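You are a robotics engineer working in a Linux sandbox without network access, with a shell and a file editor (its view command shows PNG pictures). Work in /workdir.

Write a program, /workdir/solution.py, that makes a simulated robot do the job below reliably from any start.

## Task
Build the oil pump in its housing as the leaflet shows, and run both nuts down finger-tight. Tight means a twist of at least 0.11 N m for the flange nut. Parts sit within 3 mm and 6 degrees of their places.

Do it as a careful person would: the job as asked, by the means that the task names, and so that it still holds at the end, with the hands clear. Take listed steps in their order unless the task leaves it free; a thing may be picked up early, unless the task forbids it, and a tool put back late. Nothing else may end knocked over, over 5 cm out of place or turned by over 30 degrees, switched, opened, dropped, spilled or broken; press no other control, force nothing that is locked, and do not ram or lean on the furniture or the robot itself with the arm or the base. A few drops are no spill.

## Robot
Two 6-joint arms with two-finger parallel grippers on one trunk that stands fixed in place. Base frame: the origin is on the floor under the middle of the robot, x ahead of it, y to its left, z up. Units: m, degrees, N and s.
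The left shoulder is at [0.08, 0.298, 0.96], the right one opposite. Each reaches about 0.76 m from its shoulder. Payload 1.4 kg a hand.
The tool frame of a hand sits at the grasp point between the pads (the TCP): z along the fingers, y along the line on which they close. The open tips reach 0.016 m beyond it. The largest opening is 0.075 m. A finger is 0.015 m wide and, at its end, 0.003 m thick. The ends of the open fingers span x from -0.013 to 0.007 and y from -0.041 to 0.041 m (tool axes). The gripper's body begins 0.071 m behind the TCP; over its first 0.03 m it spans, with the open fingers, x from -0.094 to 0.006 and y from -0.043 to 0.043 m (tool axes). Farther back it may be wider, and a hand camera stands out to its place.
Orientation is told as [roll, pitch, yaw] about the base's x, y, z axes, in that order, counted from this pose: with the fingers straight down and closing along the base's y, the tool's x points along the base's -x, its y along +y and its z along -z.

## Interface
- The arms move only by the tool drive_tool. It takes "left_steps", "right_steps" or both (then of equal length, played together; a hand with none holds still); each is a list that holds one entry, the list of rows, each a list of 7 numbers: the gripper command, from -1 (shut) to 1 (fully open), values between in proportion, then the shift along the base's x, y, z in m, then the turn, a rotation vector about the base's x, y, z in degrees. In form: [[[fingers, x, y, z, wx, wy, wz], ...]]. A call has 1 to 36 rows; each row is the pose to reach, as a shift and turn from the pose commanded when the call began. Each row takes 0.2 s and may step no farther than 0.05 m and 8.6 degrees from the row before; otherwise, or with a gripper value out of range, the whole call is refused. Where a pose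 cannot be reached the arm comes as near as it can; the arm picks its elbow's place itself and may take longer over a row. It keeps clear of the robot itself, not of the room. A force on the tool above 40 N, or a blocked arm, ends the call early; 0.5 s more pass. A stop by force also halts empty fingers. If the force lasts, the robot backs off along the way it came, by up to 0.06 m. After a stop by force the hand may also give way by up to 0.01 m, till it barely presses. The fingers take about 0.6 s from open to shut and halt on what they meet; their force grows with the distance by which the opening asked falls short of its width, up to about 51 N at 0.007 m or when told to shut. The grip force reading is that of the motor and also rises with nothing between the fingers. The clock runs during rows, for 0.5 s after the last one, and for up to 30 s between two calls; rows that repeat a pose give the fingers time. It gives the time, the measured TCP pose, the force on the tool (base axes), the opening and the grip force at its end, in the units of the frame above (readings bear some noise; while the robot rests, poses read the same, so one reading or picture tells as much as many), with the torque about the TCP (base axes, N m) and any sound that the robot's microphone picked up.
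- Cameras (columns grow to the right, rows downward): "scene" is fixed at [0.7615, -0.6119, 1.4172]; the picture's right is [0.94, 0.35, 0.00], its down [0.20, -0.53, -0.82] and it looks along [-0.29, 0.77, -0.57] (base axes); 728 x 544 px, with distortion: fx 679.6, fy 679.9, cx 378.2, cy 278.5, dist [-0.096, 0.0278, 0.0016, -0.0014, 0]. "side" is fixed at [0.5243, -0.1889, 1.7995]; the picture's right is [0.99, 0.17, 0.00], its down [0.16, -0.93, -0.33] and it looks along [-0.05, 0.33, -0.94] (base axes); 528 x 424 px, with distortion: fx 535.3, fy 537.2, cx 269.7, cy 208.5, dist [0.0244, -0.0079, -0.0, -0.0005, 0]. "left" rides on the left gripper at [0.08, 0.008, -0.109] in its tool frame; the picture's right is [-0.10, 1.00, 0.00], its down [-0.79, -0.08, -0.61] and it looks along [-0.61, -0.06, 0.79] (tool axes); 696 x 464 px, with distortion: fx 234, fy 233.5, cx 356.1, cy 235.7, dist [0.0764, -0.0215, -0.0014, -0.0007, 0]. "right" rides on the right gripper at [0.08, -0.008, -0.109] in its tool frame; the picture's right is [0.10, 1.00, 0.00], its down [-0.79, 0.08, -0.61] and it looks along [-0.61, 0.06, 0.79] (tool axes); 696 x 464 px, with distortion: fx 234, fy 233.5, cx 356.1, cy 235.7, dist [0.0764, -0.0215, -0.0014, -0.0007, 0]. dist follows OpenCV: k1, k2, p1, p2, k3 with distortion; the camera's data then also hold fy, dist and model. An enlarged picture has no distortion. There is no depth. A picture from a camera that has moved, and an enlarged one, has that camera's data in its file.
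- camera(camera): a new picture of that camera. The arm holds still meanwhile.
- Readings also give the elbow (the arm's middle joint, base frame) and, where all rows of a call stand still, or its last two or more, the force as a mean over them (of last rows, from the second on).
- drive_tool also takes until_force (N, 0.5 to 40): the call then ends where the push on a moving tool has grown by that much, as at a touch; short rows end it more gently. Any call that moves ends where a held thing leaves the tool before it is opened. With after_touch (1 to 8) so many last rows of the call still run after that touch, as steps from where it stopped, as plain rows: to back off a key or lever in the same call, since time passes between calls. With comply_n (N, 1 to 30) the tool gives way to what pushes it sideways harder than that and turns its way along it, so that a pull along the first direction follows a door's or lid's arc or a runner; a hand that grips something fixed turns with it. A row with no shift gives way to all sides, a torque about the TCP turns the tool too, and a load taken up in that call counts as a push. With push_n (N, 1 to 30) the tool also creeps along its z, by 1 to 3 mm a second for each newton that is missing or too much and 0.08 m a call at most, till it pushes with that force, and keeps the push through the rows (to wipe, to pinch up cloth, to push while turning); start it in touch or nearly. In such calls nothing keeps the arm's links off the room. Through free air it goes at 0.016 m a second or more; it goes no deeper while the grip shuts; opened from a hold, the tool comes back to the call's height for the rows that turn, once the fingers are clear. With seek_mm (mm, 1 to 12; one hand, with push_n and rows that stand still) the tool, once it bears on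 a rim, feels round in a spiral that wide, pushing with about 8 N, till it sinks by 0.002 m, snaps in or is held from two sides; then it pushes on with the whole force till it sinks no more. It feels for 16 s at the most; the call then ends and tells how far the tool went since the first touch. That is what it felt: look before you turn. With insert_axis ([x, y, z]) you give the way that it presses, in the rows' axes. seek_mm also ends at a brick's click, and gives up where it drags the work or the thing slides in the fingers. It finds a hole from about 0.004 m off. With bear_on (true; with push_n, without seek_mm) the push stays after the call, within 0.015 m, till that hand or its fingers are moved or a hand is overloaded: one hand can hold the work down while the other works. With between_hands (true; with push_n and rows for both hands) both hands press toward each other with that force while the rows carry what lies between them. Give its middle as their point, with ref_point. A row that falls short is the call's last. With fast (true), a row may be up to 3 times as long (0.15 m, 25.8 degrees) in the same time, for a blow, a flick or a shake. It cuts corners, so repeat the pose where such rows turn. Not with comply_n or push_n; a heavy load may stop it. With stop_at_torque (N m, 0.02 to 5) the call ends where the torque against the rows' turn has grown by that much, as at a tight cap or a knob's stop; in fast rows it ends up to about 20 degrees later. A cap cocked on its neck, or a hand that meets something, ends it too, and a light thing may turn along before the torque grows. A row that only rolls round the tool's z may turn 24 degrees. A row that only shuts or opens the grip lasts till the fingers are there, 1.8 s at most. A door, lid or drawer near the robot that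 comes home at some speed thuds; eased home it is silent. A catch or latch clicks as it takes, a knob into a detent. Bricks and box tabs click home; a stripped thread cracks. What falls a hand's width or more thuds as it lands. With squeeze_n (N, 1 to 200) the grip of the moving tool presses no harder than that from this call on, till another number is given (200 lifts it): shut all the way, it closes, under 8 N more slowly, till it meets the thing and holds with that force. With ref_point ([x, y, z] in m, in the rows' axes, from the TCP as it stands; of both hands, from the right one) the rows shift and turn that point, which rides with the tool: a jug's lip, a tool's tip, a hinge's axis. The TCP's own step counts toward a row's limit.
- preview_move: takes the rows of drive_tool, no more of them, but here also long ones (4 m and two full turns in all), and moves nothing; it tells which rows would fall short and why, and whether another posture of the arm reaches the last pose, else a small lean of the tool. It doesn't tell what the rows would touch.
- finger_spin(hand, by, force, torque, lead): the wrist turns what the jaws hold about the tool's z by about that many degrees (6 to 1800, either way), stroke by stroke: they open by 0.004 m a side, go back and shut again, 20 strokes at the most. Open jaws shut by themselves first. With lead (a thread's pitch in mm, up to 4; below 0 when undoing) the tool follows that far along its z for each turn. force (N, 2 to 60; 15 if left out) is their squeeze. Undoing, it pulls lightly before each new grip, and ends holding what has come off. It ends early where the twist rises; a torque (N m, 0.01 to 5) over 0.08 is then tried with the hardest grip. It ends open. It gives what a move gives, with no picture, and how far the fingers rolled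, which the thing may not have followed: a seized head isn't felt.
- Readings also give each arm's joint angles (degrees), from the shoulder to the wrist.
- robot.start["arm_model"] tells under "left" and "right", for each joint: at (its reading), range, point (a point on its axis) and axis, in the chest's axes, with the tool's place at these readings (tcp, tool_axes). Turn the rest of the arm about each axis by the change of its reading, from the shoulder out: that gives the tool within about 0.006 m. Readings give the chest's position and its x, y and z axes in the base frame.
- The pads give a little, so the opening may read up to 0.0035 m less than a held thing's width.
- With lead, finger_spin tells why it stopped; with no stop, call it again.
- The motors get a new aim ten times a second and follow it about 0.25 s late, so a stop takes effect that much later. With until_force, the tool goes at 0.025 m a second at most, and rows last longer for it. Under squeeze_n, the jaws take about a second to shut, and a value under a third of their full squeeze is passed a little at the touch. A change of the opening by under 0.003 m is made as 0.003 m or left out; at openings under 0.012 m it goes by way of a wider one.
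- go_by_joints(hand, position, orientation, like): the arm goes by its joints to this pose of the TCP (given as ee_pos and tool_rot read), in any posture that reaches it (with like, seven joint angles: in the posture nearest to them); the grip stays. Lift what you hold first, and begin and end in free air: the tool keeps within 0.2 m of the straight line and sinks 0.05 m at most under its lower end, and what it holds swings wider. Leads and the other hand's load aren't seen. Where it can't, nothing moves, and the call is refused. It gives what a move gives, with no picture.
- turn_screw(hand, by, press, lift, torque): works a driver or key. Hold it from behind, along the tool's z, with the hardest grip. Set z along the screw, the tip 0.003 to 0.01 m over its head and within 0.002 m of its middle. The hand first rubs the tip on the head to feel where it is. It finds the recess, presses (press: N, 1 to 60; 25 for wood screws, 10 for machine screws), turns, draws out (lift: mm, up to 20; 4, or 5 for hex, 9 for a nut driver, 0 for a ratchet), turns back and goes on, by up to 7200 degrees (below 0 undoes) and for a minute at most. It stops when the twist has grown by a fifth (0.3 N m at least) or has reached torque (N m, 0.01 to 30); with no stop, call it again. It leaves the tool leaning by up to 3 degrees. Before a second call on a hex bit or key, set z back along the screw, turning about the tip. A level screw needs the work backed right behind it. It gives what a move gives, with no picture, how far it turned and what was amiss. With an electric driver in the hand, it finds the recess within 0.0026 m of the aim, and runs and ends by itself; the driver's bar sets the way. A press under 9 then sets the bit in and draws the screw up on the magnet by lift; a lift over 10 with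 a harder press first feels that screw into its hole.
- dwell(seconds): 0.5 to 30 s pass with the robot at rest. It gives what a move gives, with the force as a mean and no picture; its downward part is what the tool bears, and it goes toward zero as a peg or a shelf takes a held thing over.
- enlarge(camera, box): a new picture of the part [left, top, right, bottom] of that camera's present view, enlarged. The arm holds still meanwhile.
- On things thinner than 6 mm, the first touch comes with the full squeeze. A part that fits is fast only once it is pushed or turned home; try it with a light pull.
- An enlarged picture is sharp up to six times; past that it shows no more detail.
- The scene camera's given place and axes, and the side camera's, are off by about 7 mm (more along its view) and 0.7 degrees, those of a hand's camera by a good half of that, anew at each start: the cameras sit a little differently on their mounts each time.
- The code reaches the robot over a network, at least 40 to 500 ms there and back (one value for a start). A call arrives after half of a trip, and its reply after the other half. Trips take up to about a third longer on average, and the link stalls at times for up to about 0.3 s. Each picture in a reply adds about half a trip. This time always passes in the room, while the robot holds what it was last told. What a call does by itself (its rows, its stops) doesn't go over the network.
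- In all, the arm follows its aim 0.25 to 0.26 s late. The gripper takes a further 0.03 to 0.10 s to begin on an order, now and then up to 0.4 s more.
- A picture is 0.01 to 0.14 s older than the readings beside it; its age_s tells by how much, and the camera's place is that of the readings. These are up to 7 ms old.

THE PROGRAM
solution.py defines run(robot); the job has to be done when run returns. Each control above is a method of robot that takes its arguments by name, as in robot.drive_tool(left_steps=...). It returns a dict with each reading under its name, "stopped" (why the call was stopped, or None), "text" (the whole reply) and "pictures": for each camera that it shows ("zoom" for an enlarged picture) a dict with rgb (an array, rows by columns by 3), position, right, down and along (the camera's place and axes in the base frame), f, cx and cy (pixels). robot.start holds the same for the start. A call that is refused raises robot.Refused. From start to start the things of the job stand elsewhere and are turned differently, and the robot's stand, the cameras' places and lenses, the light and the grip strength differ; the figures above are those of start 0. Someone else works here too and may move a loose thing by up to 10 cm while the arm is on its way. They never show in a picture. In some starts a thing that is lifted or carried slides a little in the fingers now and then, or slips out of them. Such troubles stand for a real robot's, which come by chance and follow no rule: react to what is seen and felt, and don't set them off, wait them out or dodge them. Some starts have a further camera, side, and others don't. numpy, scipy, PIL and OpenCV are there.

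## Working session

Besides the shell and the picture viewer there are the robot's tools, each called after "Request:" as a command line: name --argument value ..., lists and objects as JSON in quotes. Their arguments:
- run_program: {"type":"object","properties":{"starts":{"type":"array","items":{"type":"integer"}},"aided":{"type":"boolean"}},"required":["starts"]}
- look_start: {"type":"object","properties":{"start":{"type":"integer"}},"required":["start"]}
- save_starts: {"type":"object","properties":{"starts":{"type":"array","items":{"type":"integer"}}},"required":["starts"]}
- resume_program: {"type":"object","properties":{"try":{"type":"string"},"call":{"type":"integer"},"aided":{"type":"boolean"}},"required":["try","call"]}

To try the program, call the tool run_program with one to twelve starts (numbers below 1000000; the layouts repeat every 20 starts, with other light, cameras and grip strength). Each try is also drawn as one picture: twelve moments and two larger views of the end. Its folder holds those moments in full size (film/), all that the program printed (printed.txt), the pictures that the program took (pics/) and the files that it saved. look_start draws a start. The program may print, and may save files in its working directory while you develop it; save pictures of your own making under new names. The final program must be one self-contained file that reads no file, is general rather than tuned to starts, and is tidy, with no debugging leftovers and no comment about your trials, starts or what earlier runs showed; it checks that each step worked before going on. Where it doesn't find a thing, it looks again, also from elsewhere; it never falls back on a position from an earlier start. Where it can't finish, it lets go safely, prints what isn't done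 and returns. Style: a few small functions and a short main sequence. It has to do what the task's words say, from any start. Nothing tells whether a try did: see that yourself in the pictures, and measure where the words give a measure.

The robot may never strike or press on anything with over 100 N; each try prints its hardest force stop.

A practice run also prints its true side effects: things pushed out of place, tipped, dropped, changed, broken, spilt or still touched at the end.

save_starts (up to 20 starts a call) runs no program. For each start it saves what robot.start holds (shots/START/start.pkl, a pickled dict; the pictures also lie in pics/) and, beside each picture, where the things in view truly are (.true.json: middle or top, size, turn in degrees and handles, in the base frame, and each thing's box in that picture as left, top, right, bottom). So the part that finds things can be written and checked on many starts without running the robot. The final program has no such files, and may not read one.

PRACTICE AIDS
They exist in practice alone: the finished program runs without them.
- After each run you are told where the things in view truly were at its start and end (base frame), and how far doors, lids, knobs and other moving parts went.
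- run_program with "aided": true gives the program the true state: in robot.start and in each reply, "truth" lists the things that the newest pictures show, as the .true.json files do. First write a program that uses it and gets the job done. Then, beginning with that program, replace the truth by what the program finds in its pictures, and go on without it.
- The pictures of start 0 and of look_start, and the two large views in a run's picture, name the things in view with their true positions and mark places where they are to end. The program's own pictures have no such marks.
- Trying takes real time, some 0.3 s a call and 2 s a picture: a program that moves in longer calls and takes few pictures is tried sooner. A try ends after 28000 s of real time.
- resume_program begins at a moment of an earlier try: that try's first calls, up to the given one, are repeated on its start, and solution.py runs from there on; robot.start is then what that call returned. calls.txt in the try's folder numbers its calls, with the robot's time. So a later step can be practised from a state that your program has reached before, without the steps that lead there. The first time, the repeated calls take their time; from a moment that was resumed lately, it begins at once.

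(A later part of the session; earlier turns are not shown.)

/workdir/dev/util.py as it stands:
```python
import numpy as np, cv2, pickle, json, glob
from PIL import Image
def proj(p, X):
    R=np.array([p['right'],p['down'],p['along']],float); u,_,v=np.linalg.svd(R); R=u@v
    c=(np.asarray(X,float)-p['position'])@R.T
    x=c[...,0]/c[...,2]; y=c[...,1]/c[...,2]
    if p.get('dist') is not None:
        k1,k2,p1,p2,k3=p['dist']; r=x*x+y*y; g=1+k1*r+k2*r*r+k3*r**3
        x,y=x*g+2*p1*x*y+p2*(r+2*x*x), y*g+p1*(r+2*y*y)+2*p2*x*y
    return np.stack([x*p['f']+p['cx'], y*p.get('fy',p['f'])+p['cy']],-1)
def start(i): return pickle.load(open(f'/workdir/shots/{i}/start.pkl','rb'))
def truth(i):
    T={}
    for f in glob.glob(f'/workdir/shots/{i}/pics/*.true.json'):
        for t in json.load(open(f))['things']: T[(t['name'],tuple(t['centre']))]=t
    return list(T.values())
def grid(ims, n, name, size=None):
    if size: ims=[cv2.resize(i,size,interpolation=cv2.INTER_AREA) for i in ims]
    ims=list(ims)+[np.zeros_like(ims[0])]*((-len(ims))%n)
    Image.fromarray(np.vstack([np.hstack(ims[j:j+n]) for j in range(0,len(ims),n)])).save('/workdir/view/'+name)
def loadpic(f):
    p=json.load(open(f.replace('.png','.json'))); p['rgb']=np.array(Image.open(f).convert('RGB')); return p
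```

```bash
cd /workdir && grep -v '^left_\|^right_\|^chest' runs/004*/printed.txt | cut -c1-330 | head -58; ls runs/004*/pics
```

```text
/workdir/runs/004_start0 True 3.13.15 (main, Aug  5 2026, 12:25:43) [GCC 15.3.0] 2
['Refused', 'start']
start 0.0 [0.3269, 0.2655, 1.0167] [-0.1, -0.3, -0.2] [-0.7, 0.8, 0.4] [-0.01, -0.02, 0.02] 0.0749 [6.3, 9.1, 0.0, 86.3, 84.2, 89.9, 6.1] None ['scene', 'right', 'left', 'side']
[ 0.15 -0.05 -0.12] [  0. -25.   0.] 0.97s 2.0 [0.4715, 0.2178, 0.9057] [-0.5, -24.0, -0.6] [1.5, 0.5, 1.9] [-0.01, 0.18, -0.08] 0.0749 [11.9, 21.8, 0.0, 96.1, 38.4, 94.1, 10.3] None []
time: 2.0
left joints allow a turn about the tool's z of: [130.0, -110.0]
dict_keys(['stopped', 'text', 'time', 'left_ee_pos', 'left_tool_rot', 'left_wrist_force', 'left_torque', 'left_gripper_width', 'left_grip_force', 'left_joint angles', 'left_elbow', 'right_ee_pos', 'right_tool_rot', 'right_wrist_force', 'right_torque', 'right_gripper_width', 'right_grip_force', 'right_joint angles', 'right_elbow'
dwell 3.7 [0.4795, 0.2167, 0.9075] [-0.7, -25.9, -0.4] [0.7, 0.0, 3.7] [0.02, 0.15, -0.09] 0.0749 [11.9, 21.9, 0.0, 96.1, 36.4, 94.3, 10.3] None []
dwell 7.3 [0.4795, 0.2167, 0.9075] [-0.7, -25.9, -0.4] [0.4, 1.1, 2.8] [0.01, 0.13, -0.09] 0.0749 [11.9, 21.9, 0.0, 96.1, 36.4, 94.3, 10.3] None []
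[0.002 0.    0.   ] [0. 0. 0.] 0.67s 8.2 [0.4797, 0.2165, 0.9066] [-0.6, -25.8, -0.4] [-1.3, 0.6, 3.1] [-0.06, 0.08, -0.1] 0.0749 [11.9, 22.0, 0.0, 96.1, 36.4, 94.3, 10.3] None []
[0.002 0.    0.   ] [0. 0. 0.] 0.40s 9.0 [0.4792, 0.2165, 0.9026] [-0.5, -25.3, -0.5] [-3.8, 2.1, 1.8] [-0.02, 0.1, -0.09] 0.0749 [11.9, 22.6, 0.0, 96.1, 36.4, 94.3, 10.3] None []
[0.002 0.    0.   ] [0. 0. 0.] 0.38s 9.8 [0.4789, 0.2168, 0.9015] [-0.5, -25.1, -0.5] [-5.6, 1.8, -0.7] [-0.04, 0.11, -0.08] 0.0749 [11.9, 22.8, 0.0, 96.1, 36.4, 94.3, 10.3] None []
[0.002 0.    0.   ] [0. 0. 0.] 0.44s 10.7 [0.4787, 0.2169, 0.8991] [-0.4, -24.7, -0.5] [-7.1, 2.9, -0.5] [-0.01, 0.06, -0.06] 0.0749 [11.8, 23.1, 0.0, 96.0, 36.4, 94.3, 10.3] None []
[0.002 0.    0.   ] [0. 0. 0.] 0.44s 11.6 [0.4792, 0.2167, 0.8978] [-0.4, -24.6, -0.5] [-8.6, 3.1, -1.2] [-0.05, 0.07, -0.09] 0.0749 [11.8, 23.4, 0.0, 95.9, 36.4, 94.3, 10.3] None []
[0.002 0.    0.   ] [0. 0. 0.] 0.44s 12.5 [0.4827, 0.2161, 0.8983] [-0.4, -24.9, -0.5] [-8.4, 2.0, -1.6] [-0.01, 0.13, -0.03] 0.0749 [11.8, 23.9, 0.0, 95.2, 36.4, 94.3, 10.3] None []
[0.002 0.    0.   ] [0. 0. 0.] 0.65s 13.3 [0.4852, 0.216, 0.8995] [-0.5, -25.2, -0.4] [-7.5, 1.2, -1.1] [-0.06, 0.01, 0.01] 0.0749 [11.8, 24.1, 0.0, 94.6, 36.4, 94.3, 10.3] None []
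[-0.002  0.     0.   ] [0. 0. 0.] 0.39s 14.2 [0.4851, 0.2159, 0.8994] [-0.5, -25.2, -0.5] [-7.1, 2.3, -0.5] [-0.02, 0.07, -0.12] 0.0749 [11.8, 24.1, 0.0, 94.6, 36.4, 94.3, 10.3] None []
[-0.002  0.     0.   ] [0. 0. 0.] 0.39s 15.0 [0.4851, 0.2157, 0.8994] [-0.5, -25.2, -0.5] [-2.6, 1.8, 0.4] [-0.06, 0.09, -0.05] 0.0749 [11.8, 24.1, 0.0, 94.6, 36.4, 94.3, 10.3] None []
[-0.002  0.     0.   ] [0. 0. 0.] 0.42s 15.8 [0.485, 0.2156, 0.8995] [-0.5, -25.2, -0.5] [0.9, 0.0, 1.0] [-0.03, 0.07, -0.07] 0.0749 [11.9, 24.1, 0.0, 94.7, 36.4, 94.3, 10.3] None []
[-0.002  0.     0.   ] [0. 0. 0.] 0.43s 16.7 [0.4835, 0.2158, 0.8984] [-0.5, -25.0, -0.5] [4.7, -0.4, 1.4] [-0.01, 0.11, -0.05] 0.0749 [11.9, 24.0, 0.0, 94.9, 36.4, 94.3, 10.3] None []
[-0.002  0.     0.   ] [0. 0. 0.] 0.40s 17.5 [0.4814, 0.2162, 0.8959] [-0.4, -24.6, -0.5] [5.4, 0.1, 2.3] [-0.05, 0.12, -0.11] 0.0749 [11.9, 24.0, 0.0, 95.4, 36.3, 94.3, 10.3] None []
[-0.002  0.     0.   ] [0. 0. 0.] 0.72s 18.4 [0.4787, 0.2166, 0.8928] [-0.3, -24.2, -0.6] [5.6, -0.6, 1.9] [-0.03, 0.09, -0.09] 0.0749 [11.9, 24.0, 0.0, 96.1, 36.1, 94.3, 10.3] None []
[-0.002  0.     0.   ] [0. 0. 0.] 0.43s 19.2 [0.4769, 0.217, 0.8912] [-0.2, -23.9, -0.6] [6.8, -0.6, 0.3] [-0.06, 0.12, -0.05] 0.0749 [11.9, 24.0, 0.0, 96.5, 36.0, 94.3, 10.3] None []
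[0.    0.002 0.   ] [0. 0. 0.] 0.41s 20.0 [0.476, 0.2173, 0.8897] [-0.2, -23.7, -0.6] [7.8, -1.5, 0.1] [-0.04, 0.1, -0.09] 0.0749 [11.9, 24.0, 0.0, 96.8, 35.9, 94.3, 10.3] None []
[0.    0.002 0.   ] [0. 0. 0.] 0.41s 20.9 [0.4762, 0.2185, 0.8897] [-0.2, -23.7, -0.5] [6.8, -1.2, 1.3] [-0.02, 0.11, -0.05] 0.0749 [11.7, 24.0, 0.0, 96.7, 35.9, 94.3, 10.3] None []
[0.    0.002 0.   ] [0. 0. 0.] 0.42s 21.8 [0.4763, 0.2193, 0.8894] [-0.2, -23.7, -0.4] [7.7, -2.5, -0.3] [-0.03, 0.1, -0.03] 0.0749 [11.6, 24.0, 0.0, 96.8, 35.8, 94.3, 10.3] None []
[0.    0.002 0.   ] [0. 0. 0.] 0.41s 22.6 [0.4757, 0.2199, 0.8885] [-0.2, -23.6, -0.4] [7.1, -3.3, 0.0] [-0.01, 0.11, 0.04] 0.0749 [11.5, 23.9, 0.0, 97.0, 35.7, 94.3, 10.3] None []
[0.    0.002 0.   ] [0. 0. 0.] 0.67s 23.4 [0.4747, 0.2217, 0.8882] [-0.2, -23.6, -0.2] [8.2, -2.8, 0.5] [0.01, 0.11, 0.01] 0.0749 [11.3, 23.7, 0.0, 97.5, 35.6, 94.3, 10.2] None []
[0.    0.002 0.   ] [0. 0. 0.] 0.43s 24.3 [0.4756, 0.2242, 0.8888] [-0.1, -23.8, -0.1] [8.6, -2.3, -0.2] [-0.01, 0.1, 0.04] 0.0749 [11.0, 23.6, 0.0, 97.5, 35.5, 94.3, 10.0] None []
[0.    0.002 0.   ] [0. 0. 0.] 0.42s 25.1 [0.4749, 0.2264, 0.8887] [0.0, -23.7, -0.1] [8.3, -2.5, 0.8] [-0.04, 0.14, 0.05] 0.0749 [10.7, 23.5, 0.0, 97.7, 35.4, 94.2, 9.7] None []
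[ 0.    -0.002  0.   ] [0. 0. 0.] 0.44s 25.9 [0.475, 0.2265, 0.8892] [0.0, -23.8, -0.2] [6.6, -2.5, -0.1] [0.02, 0.09, 0.02] 0.0749 [10.7, 23.4, 0.0, 97.7, 35.4, 94.3, 9.7] None []
[ 0.    -0.002  0.   ] [0. 0. 0.] 0.44s 26.8 [0.475, 0.2256, 0.8892] [0.0, -23.8, -0.3] [6.6, -1.9, -1.1] [-0.03, 0.12, 0.04] 0.0749 [10.8, 23.4, 0.0, 97.7, 35.4, 94.3, 9.7] None []
[ 0.    -0.002  0.   ] [0. 0. 0.] 0.42s 27.6 [0.4747, 0.2245, 0.8894] [0.0, -23.8, -0.4] [5.0, -1.2, 0.3] [0.01, 0.1, -0.03] 0.0749 [11.0, 23.4, 0.0, 97.7, 35.4, 94.3, 9.7] None []
[ 0.    -0.002  0.   ] [0. 0. 0.] 0.69s 28.5 [0.4746, 0.2243, 0.8894] [0.0, -23.8, -0.4] [3.6, -0.9, 0.1] [0.02, 0.08, -0.05] 0.0749 [11.0, 23.4, 0.0, 97.7, 35.5, 94.3, 9.7] None []
[ 0.    -0.002  0.   ] [0. 0. 0.] 0.41s 29.3 [0.4745, 0.2226, 0.8892] [0.0, -23.8, -0.6] [2.6, -0.5, -0.8] [-0.01, 0.07, -0.07] 0.0749 [11.3, 23.4, 0.0, 97.7, 35.5, 94.3, 9.8] None []
[ 0.    -0.002  0.   ] [0. 0. 0.] 0.41s 30.2 [0.4737, 0.2193, 0.8892] [-0.1, -23.8, -0.7] [2.7, 0.8, -0.5] [0.0, 0.06, -0.06] 0.0749 [11.7, 23.4, 0.0, 97.7, 35.5, 94.3, 10.1] None []
[ 0.    -0.002  0.   ] [0. 0. 0.] 0.41s 31.0 [0.4739, 0.2183, 0.8893] [-0.2, -23.8, -0.6] [1.2, -0.5, -1.0] [-0.03, 0.08, -0.06] 0.0749 [11.8, 23.4, 0.0, 97.7, 35.5, 94.3, 10.3] None []
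[0.    0.    0.002] [0. 0. 0.] 0.41s 31.9 [0.4735, 0.2167, 0.8893] [-0.2, -23.8, -0.7] [0.1, 1.8, -1.8] [-0.07, 0.0, -0.09] 0.0749 [12.0, 23.4, 0.0, 97.7, 35.5, 94.4, 10.4] None []
[0.    0.    0.002] [0. 0. 0.] 0.39s 32.7 [0.4735, 0.2167, 0.8893] [-0.2, -23.8, -0.6] [-1.8, 1.7, -2.7] [-0.05, -0.05, -0.11] 0.0749 [12.0, 23.4, 0.0, 97.7, 35.5, 94.4, 10.4] None []
[0.    0.    0.002] [0. 0. 0.] 0.60s 33.5 [0.4741, 0.2166, 0.8905] [-0.2, -24.0, -0.6] [-2.0, 1.6, -4.0] [-0.07, -0.09, -0.05] 0.0749 [12.0, 23.4, 0.0, 97.5, 35.5, 94.4, 10.4] None []
[0.    0.    0.002] [0. 0. 0.] 0.37s 34.4 [0.4729, 0.2168, 0.8903] [-0.2, -23.7, -0.6] [-0.4, 1.0, -4.5] [-0.09, -0.06, -0.08] 0.0749 [12.0, 23.4, 0.0, 97.5, 35.8, 94.4, 10.4] None []
[0.    0.    0.002] [0. 0. 0.] 0.39s 35.2 [0.4738, 0.2168, 0.8923] [-0.2, -23.8, -0.6] [-0.4, 1.3, -4.5] [-0.02, -0.04, -0.11] 0.0749 [12.0, 23.4, 0.0, 97.0, 36.2, 94.4, 10.4] None []
[0.    0.    0.002] [0. 0. 0.] 0.43s 36.2 [0.473, 0.2168, 0.8925] [-0.1, -23.5, -0.7] [0.3, 0.2, -4.9] [-0.06, -0.09, -0.07] 0.0749 [12.0, 23.4, 0.0, 96.9, 36.6, 94.4, 10.4] None []
[0.    0.    0.002] [0. 0. 0.] 0.41s 37.0 [0.4737, 0.2169, 0.895] [-0.2, -23.6, -0.7] [-0.5, 0.4, -3.6] [-0.05, -0.05, -0.07] 0.0749 [12.0, 23.3, 0.0, 96.4, 37.1, 94.4, 10.4] None []
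[ 0.     0.    -0.002] [0. 0. 0.] 0.40s 37.9 [0.4736, 0.2169, 0.8955] [-0.1, -23.5, -0.7] [-1.0, 0.8, -4.0] [-0.07, -0.05, -0.05] 0.0749 [12.0, 23.3, 0.0, 96.4, 37.2, 94.4, 10.4] None []
[ 0.     0.    -0.002] [0. 0. 0.] 0.70s 38.7 [0.4736, 0.2169, 0.8954] [-0.1, -23.5, -0.7] [0.1, 1.3, -2.3] [-0.01, -0.01, -0.1] 0.0749 [12.0, 23.3, 0.0, 96.4, 37.2, 94.4, 10.4] None []
[ 0.     0.    -0.002] [0. 0. 0.] 0.40s 39.6 [0.4736, 0.217, 0.8953] [-0.1, -23.5, -0.7] [1.9, -0.9, -2.1] [0.0, 0.04, -0.09] 0.0749 [12.0, 23.3, 0.0, 96.4, 37.2, 94.4, 10.4] None []
[ 0.     0.    -0.002] [0. 0. 0.] 0.43s 40.4 [0.4736, 0.2169, 0.8952] [-0.1, -23.5, -0.7] [3.5, 0.1, -0.3] [-0.01, 0.09, -0.12] 0.0749 [12.0, 23.3, 0.0, 96.4, 37.2, 94.4, 10.4] None []
[ 0.     0.    -0.002] [0. 0. 0.] 0.41s 41.2 [0.4746, 0.2164, 0.8954] [-0.2, -23.8, -0.6] [3.9, -0.4, 0.2] [-0.03, 0.12, -0.12] 0.0749 [12.0, 23.3, 0.0, 96.4, 36.9, 94.4, 10.4] None []
[ 0.     0.    -0.002] [0. 0. 0.] 0.40s 42.1 [0.476, 0.2161, 0.8957] [-0.3, -24.2, -0.6] [5.3, -0.3, 1.2] [-0.02, 0.13, -0.07] 0.0749 [12.0, 23.3, 0.0, 96.4, 36.5, 94.4, 10.4] None []
[ 0.     0.    -0.002] [0. 0. 0.] 0.39s 42.9 [0.4771, 0.216, 0.8959] [-0.4, -24.5, -0.6] [5.4, 0.3, 1.7] [-0.03, 0.07, -0.08] 0.0749 [12.0, 23.3, 0.0, 96.5, 36.1, 94.4, 10.4] None []
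{'stopped': None, 'text': "left hand would fall short: row 1 (row 1: the arm can't take that pose from this posture; short by 0.155 m and 0.0 degrees; no clear posture reaches the last pose from here)", 'left hand would fall short': "row 1 (row 1: the arm can't take that pose from this posture; short by 0.155 m and 0.0 degrees; 
taken dict_keys(['stopped', 'text', 'taken', 'truth', 'pictures']) 0.8798408508300781
2.34 times; it has an f, cx and cy of its own dict_keys(['stopped', 'text', '2.34 times; it has an f, cx and cy of its own', 'truth', 'pictures']) 0.6873373985290527 {'position': array([0.359 , 0.2262, 0.9616]), 'right': array([0.1019, 0.9942, 0.0357]), 'down': array([ 0.4614, -0.079 ,  0.8837]), 'along': array([ 0.8813, -0.0735
[0. 0. 0.] [0. 0. 0.] 0.62s 44.7 [0.4773, 0.2158, 0.8954] [-0.2, -24.6, -0.5] [5.6, -1.4, 0.8] [-0.04, 0.12, -0.07] 0.0 [12.1, 23.3, 0.0, 96.6, 35.9, 94.6, 10.6] None []
time: 44.7
left joints allow a turn about the tool's z of: [130.0, -110.0]
5.92 times; it has an f, cx and cy of its own dict_keys(['stopped', 'text', '5.92 times; it has an f, cx and cy of its own', 'truth', 'pictures']) 0.4752628803253174 {'position': array([0.3589, 0.2257, 0.9609]), 'right': array([0.0998, 0.9943, 0.0385]), 'down': array([ 0.4602, -0.0804,  0.8842]), 'along': array([ 0.8823, -0.0705
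000_left.json
000_left.png
000_right.json
000_right.png
000_scene.json
000_scene.png
000_side.json
000_side.png
055_left.json
055_left.png
056_zoom.json
056_zoom.png
058_zoom.json
058_zoom.png
059_scene.json
059_scene.png
060_zoom.json
060_zoom.png
```

```bash
cd /workdir && cat > dev/k0.py <<'EOF'
import numpy as np
from scipy.spatial.transform import Rotation as Ro
DOWN=np.diag([-1.,1,-1])
def rot(axis,a):
    c,s=np.cos(a),np.sin(a); i,j=(axis+1)%3,(axis+2)%3
    R=np.eye(3); R[i,i]=R[j,j]=c; R[j,i]=s; R[i,j]=-s; return R
def pose(R=np.eye(3),p=(0,0,0)):
    T=np.eye(4); T[:3,:3]=R; T[:3,3]=p; return T
inv=np.linalg.inv
AX=[2,1,1,1,0,2]
LINK=[(0.02,0,0),(0,0,0.264),(0.245,0,0.06),(0,0,-0.074),(0,0,0),(-0.044,0,-0.1663)]
BASE={'left':np.array([0.06,0.3,0.96]),'right':np.array([0.06,-0.3,0.96])}
SG={'left':np.array([-1,1,1,1,1,1]),'right':np.array([1,1,1,1,-1,-1])}
def qread(h,a): return np.radians((np.delete(a,2)-[0,0,90,90,90,0])*SG[h])
def fk(h,q,jac=False):
    R=np.eye(3); p=BASE[h].copy(); P=[];A=[]
    for ax,l,a in zip(AX,LINK,q):
        P.append(p);A.append(R[:,ax]); R=R@rot(ax,a); p=p+R@l
    T=pose(R@DOWN,p)
    if jac: return T,np.vstack([np.cross(A,p-np.array(P)).T,np.array(A).T])
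    return T
def ik(h,T):
    R=T[:3,:3]@DOWN; w=T[:3,3]-R@LINK[5]-BASE[h]
    q1=np.arctan2(w[1],w[0]); M=rot(2,-q1)@R
    ph=np.arctan2(M[0,2],M[2,2]); q5=-np.arcsin(M[1,2]); q6=np.arctan2(M[1,0],M[1,1])
    x=np.hypot(w[0],w[1])-0.02+0.074*np.sin(ph); z=w[2]+0.074*np.cos(ph)
    a,b=0.264,np.hypot(0.245,0.06); c=(x*x+z*z-a*a-b*b)/(2*a*b)
    if abs(c)>1: return None
    e=np.arccos(c); q2=np.arctan2(x,z)-np.arctan2(b*np.sin(e),a+b*c); q3=e-np.arctan2(0.245,0.06)
    return np.array([q1,q2,q3,ph-q2-q3,q5,q6])
def readT(h,r): return pose(Ro.from_euler('xyz',r[h+'_tool_rot'],degrees=True).as_matrix()@DOWN,r[h+'_ee_pos'])
def qfine(h,r):
    q=qread(h,r[h+'_joint angles']); T,J=fk(h,q,True); M=readT(h,r)
    e=np.r_[M[:3,3]-T[:3,3],Ro.from_matrix(M[:3,:3]@T[:3,:3].T).as_rotvec(),np.zeros(6)]
    W=np.r_[[1/1e-4]*3,[1/6e-4]*3,[1/5e-4]*6]
    return q+np.linalg.lstsq(np.vstack([J,np.eye(6)])*W[:,None],e*W,rcond=None)[0]
def grip_pose(p,yaw,tilt,roll=0): return pose(rot(2,np.radians(yaw))@rot(1,-np.radians(tilt))@rot(2,np.radians(roll))@DOWN,p)
class Arm:
    def __init__(s,robot,h):
        s.r=robot; s.h=h; s.g=1; s.last=robot.start; s.log=[]
    def sync(s,T):
        s.last=s.r.go_by_joints(hand=s.h,position=T[:3,3].tolist(),orientation=Ro.from_matrix(T[:3,:3]@DOWN).as_euler('xyz',degrees=True).tolist(),like=s.last[s.h+'_joint angles']); s.cmd=T
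        s.log.append(([T],{k:v for k,v in s.last.items() if k not in('pictures','truth')}))
    def play(s,Ts,**k):
        rows=[[float(s.g),*(T[:3,3]-s.cmd[:3,3]).tolist(),*Ro.from_matrix(T[:3,:3]@s.cmd[:3,:3].T).as_rotvec(degrees=True).tolist()] for T in Ts]
        s.last=s.r.drive_tool(**{s.h+'_steps':[rows]},**k); s.cmd=Ts[-1]
        s.log.append((Ts,{k:v for k,v in s.last.items() if k not in('pictures','truth')}))
        if s.last['stopped']: print('STOP',s.last['stopped'])
        return s.last
    def move(s,T,hold=2):
        d=T[:3,3]-s.cmd[:3,3]; w=Ro.from_matrix(T[:3,:3]@s.cmd[:3,:3].T).as_rotvec()
        n=int(max(1,np.ceil(np.linalg.norm(d)/0.03),np.ceil(np.linalg.norm(w)/0.12)))
        return s.play([pose(Ro.from_rotvec(w*i/n).as_matrix()@s.cmd[:3,:3],s.cmd[:3,3]+d*i/n) for i in list(range(1,n+1))+[n]*hold])
EOF
cat > solution.py <<'EOF'
import sys; sys.path.insert(0,'/workdir/dev')
from k0 import *
from util import proj
import pickle
def run(robot):
    rng=np.random.default_rng(1)
    J=np.array([0.52,0.02,0.77])
    out=[]
    arms={h:Arm(robot,h) for h in('left','right')}
    home={h:grip_pose([0.28,0.48*s,0.99],20*s,5) for h,s in(('left',1),('right',-1))}
    for h,a in arms.items(): a.sync(home[h])
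    def zoom(cam,p,c,r,hh):
        P=np.array([[c[0]+r*np.cos(t),c[1]+r*np.sin(t),z] for t in np.arange(0,6.28,0.4) for z in(0.74,0.74+hh)])
        uv=proj(p,P); H,W=p['rgb'].shape[:2]
        box=np.r_[np.maximum(uv.min(0),0),np.minimum(uv.max(0),[W,H])]
        return robot.enlarge(camera=cam,box=[int(b) for b in box])['pictures']['zoom']
    for cam in('scene','side'):
        p=robot.camera(camera=cam)['pictures'][cam]
        out.append((cam,'wide',p,None)); out.append((cam,'jig',zoom(cam,p,J,0.1,0.05),None))
        for t in robot.start['truth']:
            if 'relay' in t['name'] or 'panel' in t['name'] or 'leaf' in t['name']: continue
            out.append((cam,t['name'],zoom(cam,p,t['centre'],0.06,0.05),t))
    for h,a in arms.items():
        n=0
        while n<28:
            p=J+rng.uniform([-0.2,-0.17,0.08],[0.02,0.17,0.2]) if n>7 else J+rng.uniform([-0.04,-0.04,0.09],[0.04,0.04,0.11])
            d=J-p; 
            b=np.degrees(np.arctan2(*(p-BASE[h])[1::-1]))
            T=grip_pose(p,b+rng.uniform(-60,60),rng.uniform(0,40))
            q=ik(h,T)
            if q is None or q[2]<np.radians(-55) or not -170<np.degrees(q[3])<-6: continue
            c=(inv(T)@np.r_[J,1])[:3]-[0.08,0,-0.109]; z=c@[-0.61,0,0.79]
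            if not(-0.75<c@[-0.79,0,-0.61]/z<0.05 and abs(c[1]/z)<0.9): continue
            n+=1
            a.move(T,4)
            pic=robot.camera(camera=h)['pictures'][h]
            out.append((h,'wide',pic,a.log[-1])); out.append((h,'jig',zoom(h,pic,J,0.11,0.05),a.log[-1]))
        # friction data
        for T in (grip_pose([0.5,0.02,0.88],-35 if h=='left' else 35,25),):
            a.move(T,4); q0=ik(h,T)
            for i in range(40):
                q=q0+np.radians(rng.uniform(-1,1,6)*[1.5,2.5,3,3,3,3])
                a.move(fk(h,q),4)
        a.move(home[h])
    pickle.dump((out,{h:a.log for h,a in arms.items()}),open('data.pkl','wb'))
EOF
```

```text
(no output)
```

Request:
run_program --starts '[7,27,11]' --aided true

```text
start 7: the program ran to its end; ended at 415 s after 272 calls; force stops 0; side effects: none; picture: runs/005_start7/film.png
truly, at the start (base frame, m): outer rotor middle [0.465, 0.148, 0.75], turned 137.0 degrees; inner rotor middle [0.411, 0.329, 0.774], turned -112.0 degrees; relief plunger middle [0.406, 0.261, 0.75], turned 122.0 degrees; relief spring middle [0.567, 0.286, 0.751], turned 136.0 degrees; pump cover middle [0.471, -0.137, 0.752], turned -109.0 degrees; flange nut middle [0.623, -0.198, 0.745], turned -93.0 degrees; flange nut middle [0.578, -0.194, 0.745], turned 106.0 degrees; panel cover middle [0.49, -0.42, 0.768], turned -90.0 degrees; pump relay middle [0.63, -0.446, 0.764], turned -90.0 degrees; horn relay middle [0.63, -0.498, 0.764], turned -90.0 degrees; fan relay middle [0.63, -0.394, 0.764], turned -90.0 degrees; fan relay middle [0.63, -0.342, 0.764], turned -90.0 degrees
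truly, at the end (base frame, m): outer rotor middle [0.465, 0.148, 0.75], turned 137.0 degrees; inner rotor middle [0.411, 0.329, 0.774], turned -112.0 degrees; relief plunger middle [0.406, 0.261, 0.75], turned 122.0 degrees; relief spring middle [0.567, 0.286, 0.751], turned 136.0 degrees; pump cover middle [0.471, -0.137, 0.752], turned -109.0 degrees; flange nut middle [0.623, -0.198, 0.745], turned -93.0 degrees; flange nut middle [0.578, -0.194, 0.745], turned 106.0 degrees; panel cover middle [0.49, -0.42, 0.768], turned -90.0 degrees; horn relay middle [0.63, -0.498, 0.764], turned -90.0 degrees; pump relay middle [0.63, -0.446, 0.764], turned -90.0 degrees; fan relay middle [0.63, -0.394, 0.764], turned -90.0 degrees; fan relay middle [0.63, -0.342, 0.764], turned -90.0 degrees

start 27: the program ran to its end; ended at 374 s after 272 calls; force stops 0; side effects: none; picture: runs/005_start27/film.png
truly, at the start (base frame, m): outer rotor middle [0.465, 0.148, 0.75], turned 137.0 degrees; inner rotor middle [0.411, 0.329, 0.774], turned -112.0 degrees; relief plunger middle [0.406, 0.262, 0.75], turned 122.0 degrees; relief spring middle [0.566, 0.286, 0.751], turned 137.0 degrees; pump cover middle [0.471, -0.137, 0.752], turned -109.0 degrees; flange nut middle [0.623, -0.198, 0.745], turned -93.0 degrees; flange nut middle [0.578, -0.193, 0.745], turned 106.0 degrees; panel cover middle [0.49, -0.42, 0.768], turned -90.0 degrees; pump relay middle [0.63, -0.446, 0.764], turned -90.0 degrees; horn relay middle [0.63, -0.498, 0.764], turned -90.0 degrees; fan relay middle [0.63, -0.394, 0.764], turned -90.0 degrees; fan relay middle [0.63, -0.342, 0.764], turned -90.0 degrees
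truly, at the end (base frame, m): outer rotor middle [0.465, 0.148, 0.75], turned 137.0 degrees; inner rotor middle [0.411, 0.329, 0.774], turned -112.0 degrees; relief plunger middle [0.406, 0.262, 0.75], turned 122.0 degrees; relief spring middle [0.566, 0.286, 0.751], turned 137.0 degrees; pump cover middle [0.471, -0.137, 0.752], turned -109.0 degrees; flange nut middle [0.623, -0.198, 0.745], turned -93.0 degrees; flange nut middle [0.578, -0.193, 0.745], turned 106.0 degrees; panel cover middle [0.49, -0.42, 0.768], turned -90.0 degrees; horn relay middle [0.63, -0.498, 0.764], turned -90.0 degrees; pump relay middle [0.63, -0.446, 0.764], turned -90.0 degrees; fan relay middle [0.63, -0.394, 0.764], turned -90.0 degrees; fan relay middle [0.63, -0.342, 0.764], turned -90.0 degrees

start 11: the program ran to its end; ended at 323 s after 272 calls; force stops 0; side effects: none; picture: runs/005_start11/film.png
truly, at the start (base frame, m): outer rotor middle [0.387, 0.219, 0.75], turned -143.0 degrees; inner rotor middle [0.536, 0.272, 0.774], turned 134.0 degrees; relief plunger middle [0.483, 0.341, 0.75], turned -141.0 degrees; relief spring middle [0.403, -0.076, 0.751], turned 120.0 degrees; pump cover middle [0.625, 0.007, 0.752], turned -88.0 degrees; flange nut middle [0.303, -0.189, 0.745], turned -73.0 degrees; flange nut middle [0.504, 0.157, 0.745], turned -178.0 degrees; panel cover middle [0.49, -0.42, 0.768], turned -90.0 degrees; fan relay middle [0.63, -0.394, 0.764], turned -90.0 degrees; pump relay middle [0.63, -0.446, 0.764], turned -90.0 degrees; fan relay middle [0.63, -0.342, 0.764], turned -90.0 degrees; horn relay middle [0.63, -0.498, 0.764], turned -90.0 degrees
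truly, at the end (base frame, m): outer rotor middle [0.387, 0.219, 0.75], turned -143.0 degrees; inner rotor middle [0.536, 0.272, 0.774], turned 134.0 degrees; relief plunger middle [0.483, 0.341, 0.75], turned -141.0 degrees; relief spring middle [0.403, -0.076, 0.751], turned 120.0 degrees; pump cover middle [0.625, 0.007, 0.752], turned -88.0 degrees; flange nut middle [0.303, -0.189, 0.745], turned -73.0 degrees; flange nut middle [0.504, 0.157, 0.745], turned -178.0 degrees; panel cover middle [0.49, -0.42, 0.768], turned -90.0 degrees; horn relay middle [0.63, -0.498, 0.764], turned -90.0 degrees; pump relay middle [0.63, -0.446, 0.764], turned -90.0 degrees; fan relay middle [0.63, -0.394, 0.764], turned -90.0 degrees; fan relay middle [0.63, -0.342, 0.764], turned -90.0 degrees
```

```bash
cd /workdir/dev && python3 -c "import matplotlib; print(matplotlib.__version__)"; cat > fr.py <<'EOF'
from util import *; from k0 import *
np.set_printoptions(precision=2,suppress=True,linewidth=200)
def plot(x,y,lim,title):
    im=np.full((260,300,3),255,np.uint8)
    f=lambda a,b:(int(150+a/lim[0]*145),int(130-b/lim[1]*125))
    for k in range(-8,9):
        cv2.line(im,f(k,-9),f(k,9),(220,220,220) if k else (0,0,0)); cv2.line(im,f(-9,k*0.5),f(9,k*.5),(220,220,220) if k else (0,0,0))
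    for a,b in zip(x,y): cv2.circle(im,f(a,b),2,(255,0,0),-1)
    cv2.putText(im,title,(3,14),0,0.5,(0,0,255)); return im
ims=[]
for st in (7,27,11):
    out,logs=pickle.load(open(f'../runs/005_start{st}/data.pkl','rb'))
    for h,log in logs.items():
        qc=np.degrees([ik(h,Ts[-1]) for Ts,r in log]); q=np.degrees([qfine(h,r) for Ts,r in log])
        tau=np.array([-fk(h,qfine(h,r),True)[1].T@np.r_[r[h+'_wrist_force'],r[h+'_torque']] for Ts,r in log])
        e=np.radians(qc-q); kp=(tau*e).sum(0)/(e*e).sum(0)
        print(st,h,'sync err',(qc-q)[0],'kp',kp,'res',(tau-kp*e).std(0),(tau-kp*e).mean(0), 'fk err',np.abs([fk(h,qfine(h,r))[:3,3]-r[h+'_ee_pos'] for _,r in log]).max()*1e3)
        if st!=11:
            for j in range(6): ims.append(plot((qc[1:]-q[:-1])[29:-1,j],(qc-q)[1:][29:-1,j],(6,2),f'{st} {h} {j+1}'))
grid(ims,6,'a.png')
print(log[0][1]['text'])
EOF
python3 fr.py
```

```text
7 left sync err [ 0.32  0.67  0.65 -0.73 -0.9   0.56] kp [ 45.55 -12.59 136.8  -37.51   2.26   9.47] res [0.43 1.31 1.   1.75 0.16 0.16] [-0.   -0.38  0.05 -0.27  0.01 -0.01] fk err 0.1325215288423831
7 right sync err [-0.42  1.08 -1.25 -0.54  0.97 -3.03] kp [ 52.18 -39.18 138.34 -80.08   5.9    6.37] res [0.37 1.28 1.3  1.93 0.15 0.16] [ 0.02 -0.6   0.28 -0.53  0.02 -0.02] fk err 0.15654103997519986
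27 left sync err [ 0.43  0.93 -0.92 -0.66 -1.1   3.36] kp [ 51.33 -10.48 136.11 -42.89   2.01   5.96] res [0.39 1.32 1.14 1.74 0.14 0.17] [ 0.01 -0.36 -0.02 -0.34  0.01 -0.01] fk err 0.14611900758410012
27 right sync err [-0.51  0.97 -1.26 -0.44  1.2  -2.87] kp [ 41.24 -36.08 129.57 -79.13   3.79   6.94] res [0.37 1.22 1.46 1.85 0.14 0.16] [ 0.02 -0.45  0.28 -0.47  0.01 -0.02] fk err 0.12762266159915825
11 left sync err [-0.23  1.03 -1.21 -0.25 -0.72  4.54] kp [ 46.38 -16.58 124.91 -51.25   1.99   3.92] res [0.4  1.23 1.21 1.77 0.15 0.18] [ 0.06 -0.4  -0.08 -0.25  0.02 -0.01] fk err 0.1635282536346372
11 right sync err [-0.32  0.81 -1.11 -0.52  1.09 -0.68] kp [ 53.55 -36.06 111.18 -56.59   4.3   11.32] res [0.35 1.09 1.65 1.94 0.15 0.13] [ 0.07 -0.38  0.06 -0.44  0.03 -0.03] fk err 0.1325303324278826
time: 1.9
left_ee_pos: [0.2739, 0.4779, 0.9896]
left_tool_rot: [0.5, -4.3, 19.4]
left_wrist_force: [-4.9, -3.8, -3.1]
left_torque: [0.05, 0.09, -0.09]
left_gripper_width: 0.0749
left_grip_force: 0.0
left_joint angles: [-37.5, 6.5, 0.0, 94.9, 74.3, 89.2, -18.0]
left_elbow: [0.0999, 0.3299, 1.2219]
right_ee_pos: [0.2732, -0.4775, 0.9897]
right_tool_rot: [-0.8, -3.9, -19.0]
right_wrist_force: [-3.9, 2.1, -1.1]
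right_torque: [0.03, 0.05, 0.03]
right_gripper_width: 0.0749
right_grip_force: 0.0
right_joint angles: [-37.2, 6.6, 0.0, 94.9, 74.6, 89.6, -18.1]
right_elbow: [0.1, -0.3298, 1.222]
chest position: [0.0001, -0.0002, 0.9602]
chest axes: [[1.0, 0.0, 0.0], [0.0, 1.0, 0.0001], [0.0, -0.0001, 1.0]]Traceback (most recent call last):
  File "<string>", line 1, in <module>
    import matplotlib; print(matplotlib.__version__)
    ^^^^^^^^^^^^^^^^^
ModuleNotFoundError: No module named 'matplotlib'
```

View /workdir/view/a.png

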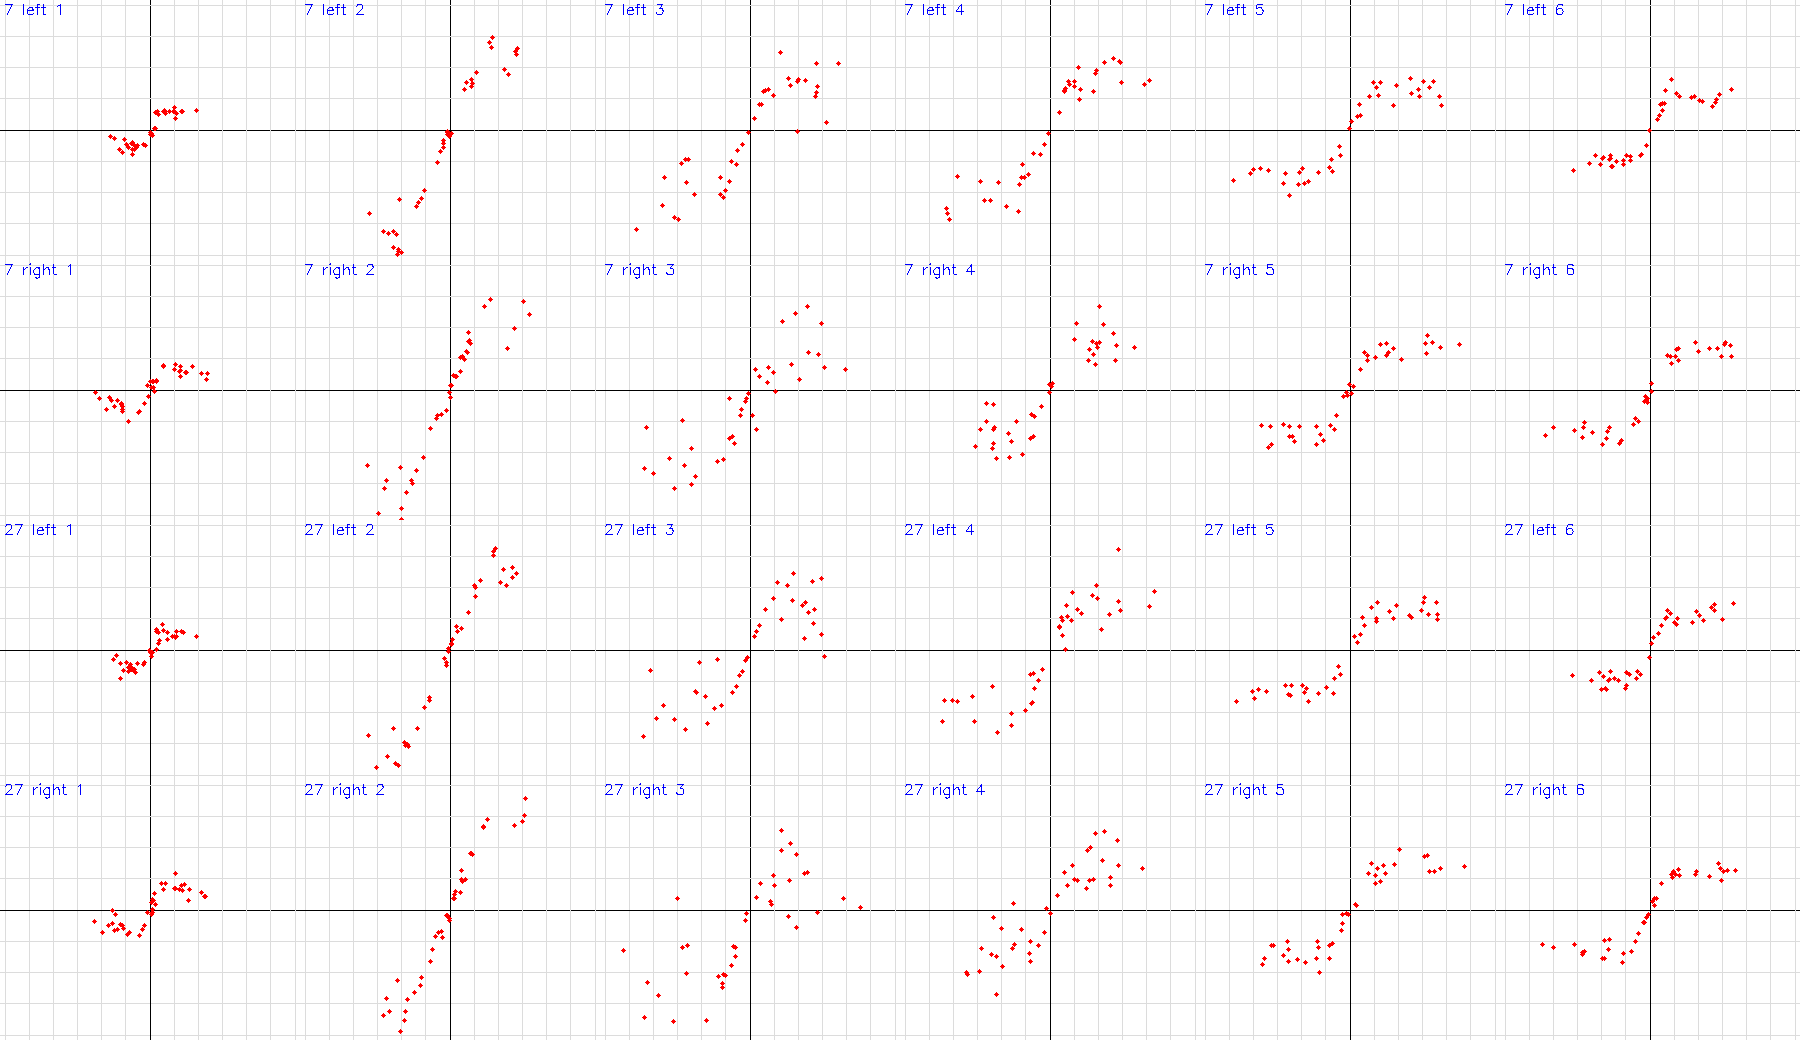

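```bash
cd /workdir && cat > solution.py <<'EOF'
import sys; sys.path.insert(0,'/workdir/dev')
from k0 import *
import pickle
np.set_printoptions(precision=2,suppress=True,linewidth=200)
def run(robot):
    rng=np.random.default_rng(1)
    h='left'; a=Arm(robot,h)
    a.sync(grip_pose([0.35,0.3,0.99],0,15))
    D=np.radians([0.35,1.5,1.15,0.9,0.75,0.65])
    T=grip_pose([0.5,0.02,0.88],-35,25); a.move(T); q0=ik(h,T)
    f=open('log.txt','w')
    for s0,s1,n,rep in [(1.6,0.7,8,1),(2.2,0.8,8,1),(2.2,0.8,16,1),(3,0.8,16,1),(1.6,0.9,16,1),(2.2,0.8,28,1),(1.6,0.7,8,2),(1.5,0.8,14,2)]:
        E=[];P=[]
        for i in range(8):
            q=q0+np.radians(rng.uniform(-1,1,6)*[1.5,2.5,3,3,3,3])
            Ts=[fk(h,(q+ik(h,a.cmd))/2),fk(h,q)]+[fk(h,q+D*[1,1,-1,1,1,1]*s*(-1)**k) for k,s in enumerate(np.linspace(s0,s1,n)) for _ in range(rep)]+[fk(h,q)]
            try: r=a.play(Ts)
            except robot.Refused as e: print(e,file=f); continue
            E.append(np.degrees(qfine(h,r)-q)); P.append((r[h+'_ee_pos']-fk(h,q)[:3,3])*1e3)
        print(s0,s1,n,rep,'mean',np.mean(E,0),'sd',np.std(E,0),'mm',np.mean(P,0),np.std(P,0),file=f)
    # slow ramps, one joint at a time
    for j in range(4):
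        a.move(T)
        for sg in (1,-1):
            L=[]
            qc=ik(h,a.cmd)
            for k in range(1,25):
                q=qc.copy(); q[j]+=sg*(D[j]*(0.5 if sg>0 else 1.5)+np.radians(0.1)*k)
                r=a.play([fk(h,q)]); L.append(np.degrees(q-qfine(h,r))[j])
            print(j,sg,np.array(L),file=f)
    f.close()
    pickle.dump(a.log,open('data.pkl','wb'))
EOF
```

```text
(no output)
```

Request:
run_program --starts '[9]' --aided true

```text
start 9: the program ran to its end; ended at 466 s after 262 calls; force stops 0; side effects: none; picture: runs/006_start9/film.png
truly, at the start (base frame, m): outer rotor middle [0.376, 0.038, 0.75], turned 9.0 degrees; inner rotor middle [0.351, -0.23, 0.774], turned 80.0 degrees; relief plunger middle [0.456, 0.03, 0.75], turned 48.0 degrees; relief spring middle [0.599, 0.089, 0.751], turned -173.0 degrees; pump cover middle [0.558, -0.301, 0.752], turned 29.0 degrees; flange nut middle [0.411, -0.279, 0.745], turned -135.0 degrees; flange nut middle [0.495, 0.002, 0.745], turned -64.0 degrees
truly, at the end (base frame, m): outer rotor middle [0.376, 0.038, 0.75], turned 9.0 degrees; inner rotor middle [0.351, -0.23, 0.774], turned 80.0 degrees; relief plunger middle [0.456, 0.03, 0.75], turned 48.0 degrees; relief spring middle [0.599, 0.089, 0.751], turned -173.0 degrees; pump cover middle [0.558, -0.301, 0.752], turned 29.0 degrees; flange nut middle [0.411, -0.279, 0.745], turned -135.0 degrees; flange nut middle [0.495, 0.002, 0.745], turned -64.0 degrees; leaflet middle [0.819, -0.13, 0.873], turned -90.0 degrees
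  return _methods._mean(a, axis=axis, dtype=dtype,
  ret = ret.dtype.type(ret / rcount)
  ret = _var(a, axis=axis, dtype=dtype, out=out, ddof=ddof,
  arrmean = um.true_divide(arrmean, div, out=arrmean,
  ret = ret.dtype.type(ret / rcount)
```

```bash
cd /workdir && cat $(ls -d runs/* | tail -1)/log.txt
```

```text
1.6 0.7 8 1 mean [ 0.08  0.21  0.38 -0.1  -0.02  0.09] sd [0.16 0.66 0.39 0.5  0.23 0.17] mm [-1.07  1.36 -3.84] [2.91 1.19 5.75]
2.2 0.8 8 1 mean [0.01 0.57 0.29 0.13 0.09 0.03] sd [0.07 0.45 0.49 0.16 0.24 0.13] mm [-2.1   1.74 -6.63] [2.3  1.22 4.22]
2.2 0.8 16 1 mean [ 0.13  0.49  0.4  -0.07  0.09 -0.02] sd [0.12 0.35 0.34 0.25 0.13 0.13] mm [-1.04  2.33 -6.52] [0.94 0.96 3.89]
row 4 steps farther than a row can; nothing moved
row 4 steps farther than a row can; nothing moved
row 4 steps farther than a row can; nothing moved
row 4 steps farther than a row can; nothing moved
row 4 steps farther than a row can; nothing moved
row 4 steps farther than a row can; nothing moved
row 4 steps farther than a row can; nothing moved
row 4 steps farther than a row can; nothing moved
3 0.8 16 1 mean nan sd nan mm nan nan
1.6 0.9 16 1 mean [ 0.08  0.17  0.57 -0.11 -0.05 -0.02] sd [0.09 0.57 0.28 0.3  0.18 0.14] mm [-1.64  1.8  -4.48] [1.83 1.54 5.27]
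2.2 0.8 28 1 mean [ 0.08  0.14  0.47 -0.1   0.02 -0.05] sd [0.12 0.39 0.26 0.22 0.1  0.08] mm [-1.14  1.7  -3.71] [0.99 1.   2.5 ]
1.6 0.7 8 2 mean [ 0.06  0.08  0.5  -0.03 -0.02 -0.05] sd [0.07 0.33 0.42 0.13 0.09 0.11] mm [-1.71  1.73 -3.44] [1.36 1.24 3.16]
1.5 0.8 14 2 mean [-0.03  0.12  0.18 -0.03 -0.06  0.01] sd [0.05 0.18 0.48 0.2  0.05 0.04] mm [-0.97  0.11 -2.  ] [1.39 0.97 2.4 ]
0 1 [-0.14 -0.05 -0.01  0.01  0.06  0.1   0.15  0.26  0.36  0.43  0.49  0.44  0.39  0.47  0.44  0.38  0.46  0.43  0.39  0.43  0.35  0.38  0.3   0.35]
0 -1 [-0.1  -0.1  -0.18 -0.25 -0.35 -0.46 -0.46 -0.52 -0.54 -0.46 -0.52 -0.52 -0.5  -0.47 -0.35 -0.32 -0.38 -0.38 -0.44 -0.41 -0.39 -0.44 -0.5  -0.49]
1 1 [-0.68 -0.66 -0.56 -0.46 -0.36 -0.19 -0.16 -0.    0.05  0.14  0.24  0.34  0.44  0.56  0.66  0.7   0.8   0.94  1.    1.09  1.07  1.15  1.25  1.36]
1 -1 [-0.9  -1.03 -1.09 -1.19 -1.31 -1.42 -1.52 -1.54 -1.64 -1.74 -1.87 -1.96 -2.02 -1.74 -1.67 -1.81 -1.9  -2.   -2.11 -1.78 -1.82 -1.95 -2.05 -2.15]
2 1 [0.29 0.47 0.49 0.47 0.44 0.36 0.54 0.58 0.68 0.17 0.35 0.45 0.49 0.27 0.33 0.43 0.57 0.52 0.36 0.55 0.59 0.66 0.43 0.25]
2 -1 [-1.46 -1.06 -0.77 -0.87 -1.03 -0.88 -0.98 -1.08 -0.97 -1.07 -0.89 -1.   -1.1  -0.89 -0.99 -0.46 -0.26 -0.36 -0.49 -0.59 -0.65 -0.69 -0.79 -0.88]
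3 1 [0.77 0.87 0.98 1.02 1.12 1.27 1.38 1.5  0.7  0.64 0.73 0.88 1.   1.11 1.   1.11 1.22 1.32 1.42 1.51 1.62 1.46 1.5  1.59]
3 -1 [ 0.16  0.05 -0.04 -0.08 -0.18 -0.28 -0.38 -0.54 -0.64 -0.32 -0.24 -0.33 -0.42 -0.52 -0.37 -0.22 -0.32 -0.42 -0.52 -0.62 -0.23 -0.25 -0.35 -0.51]
```

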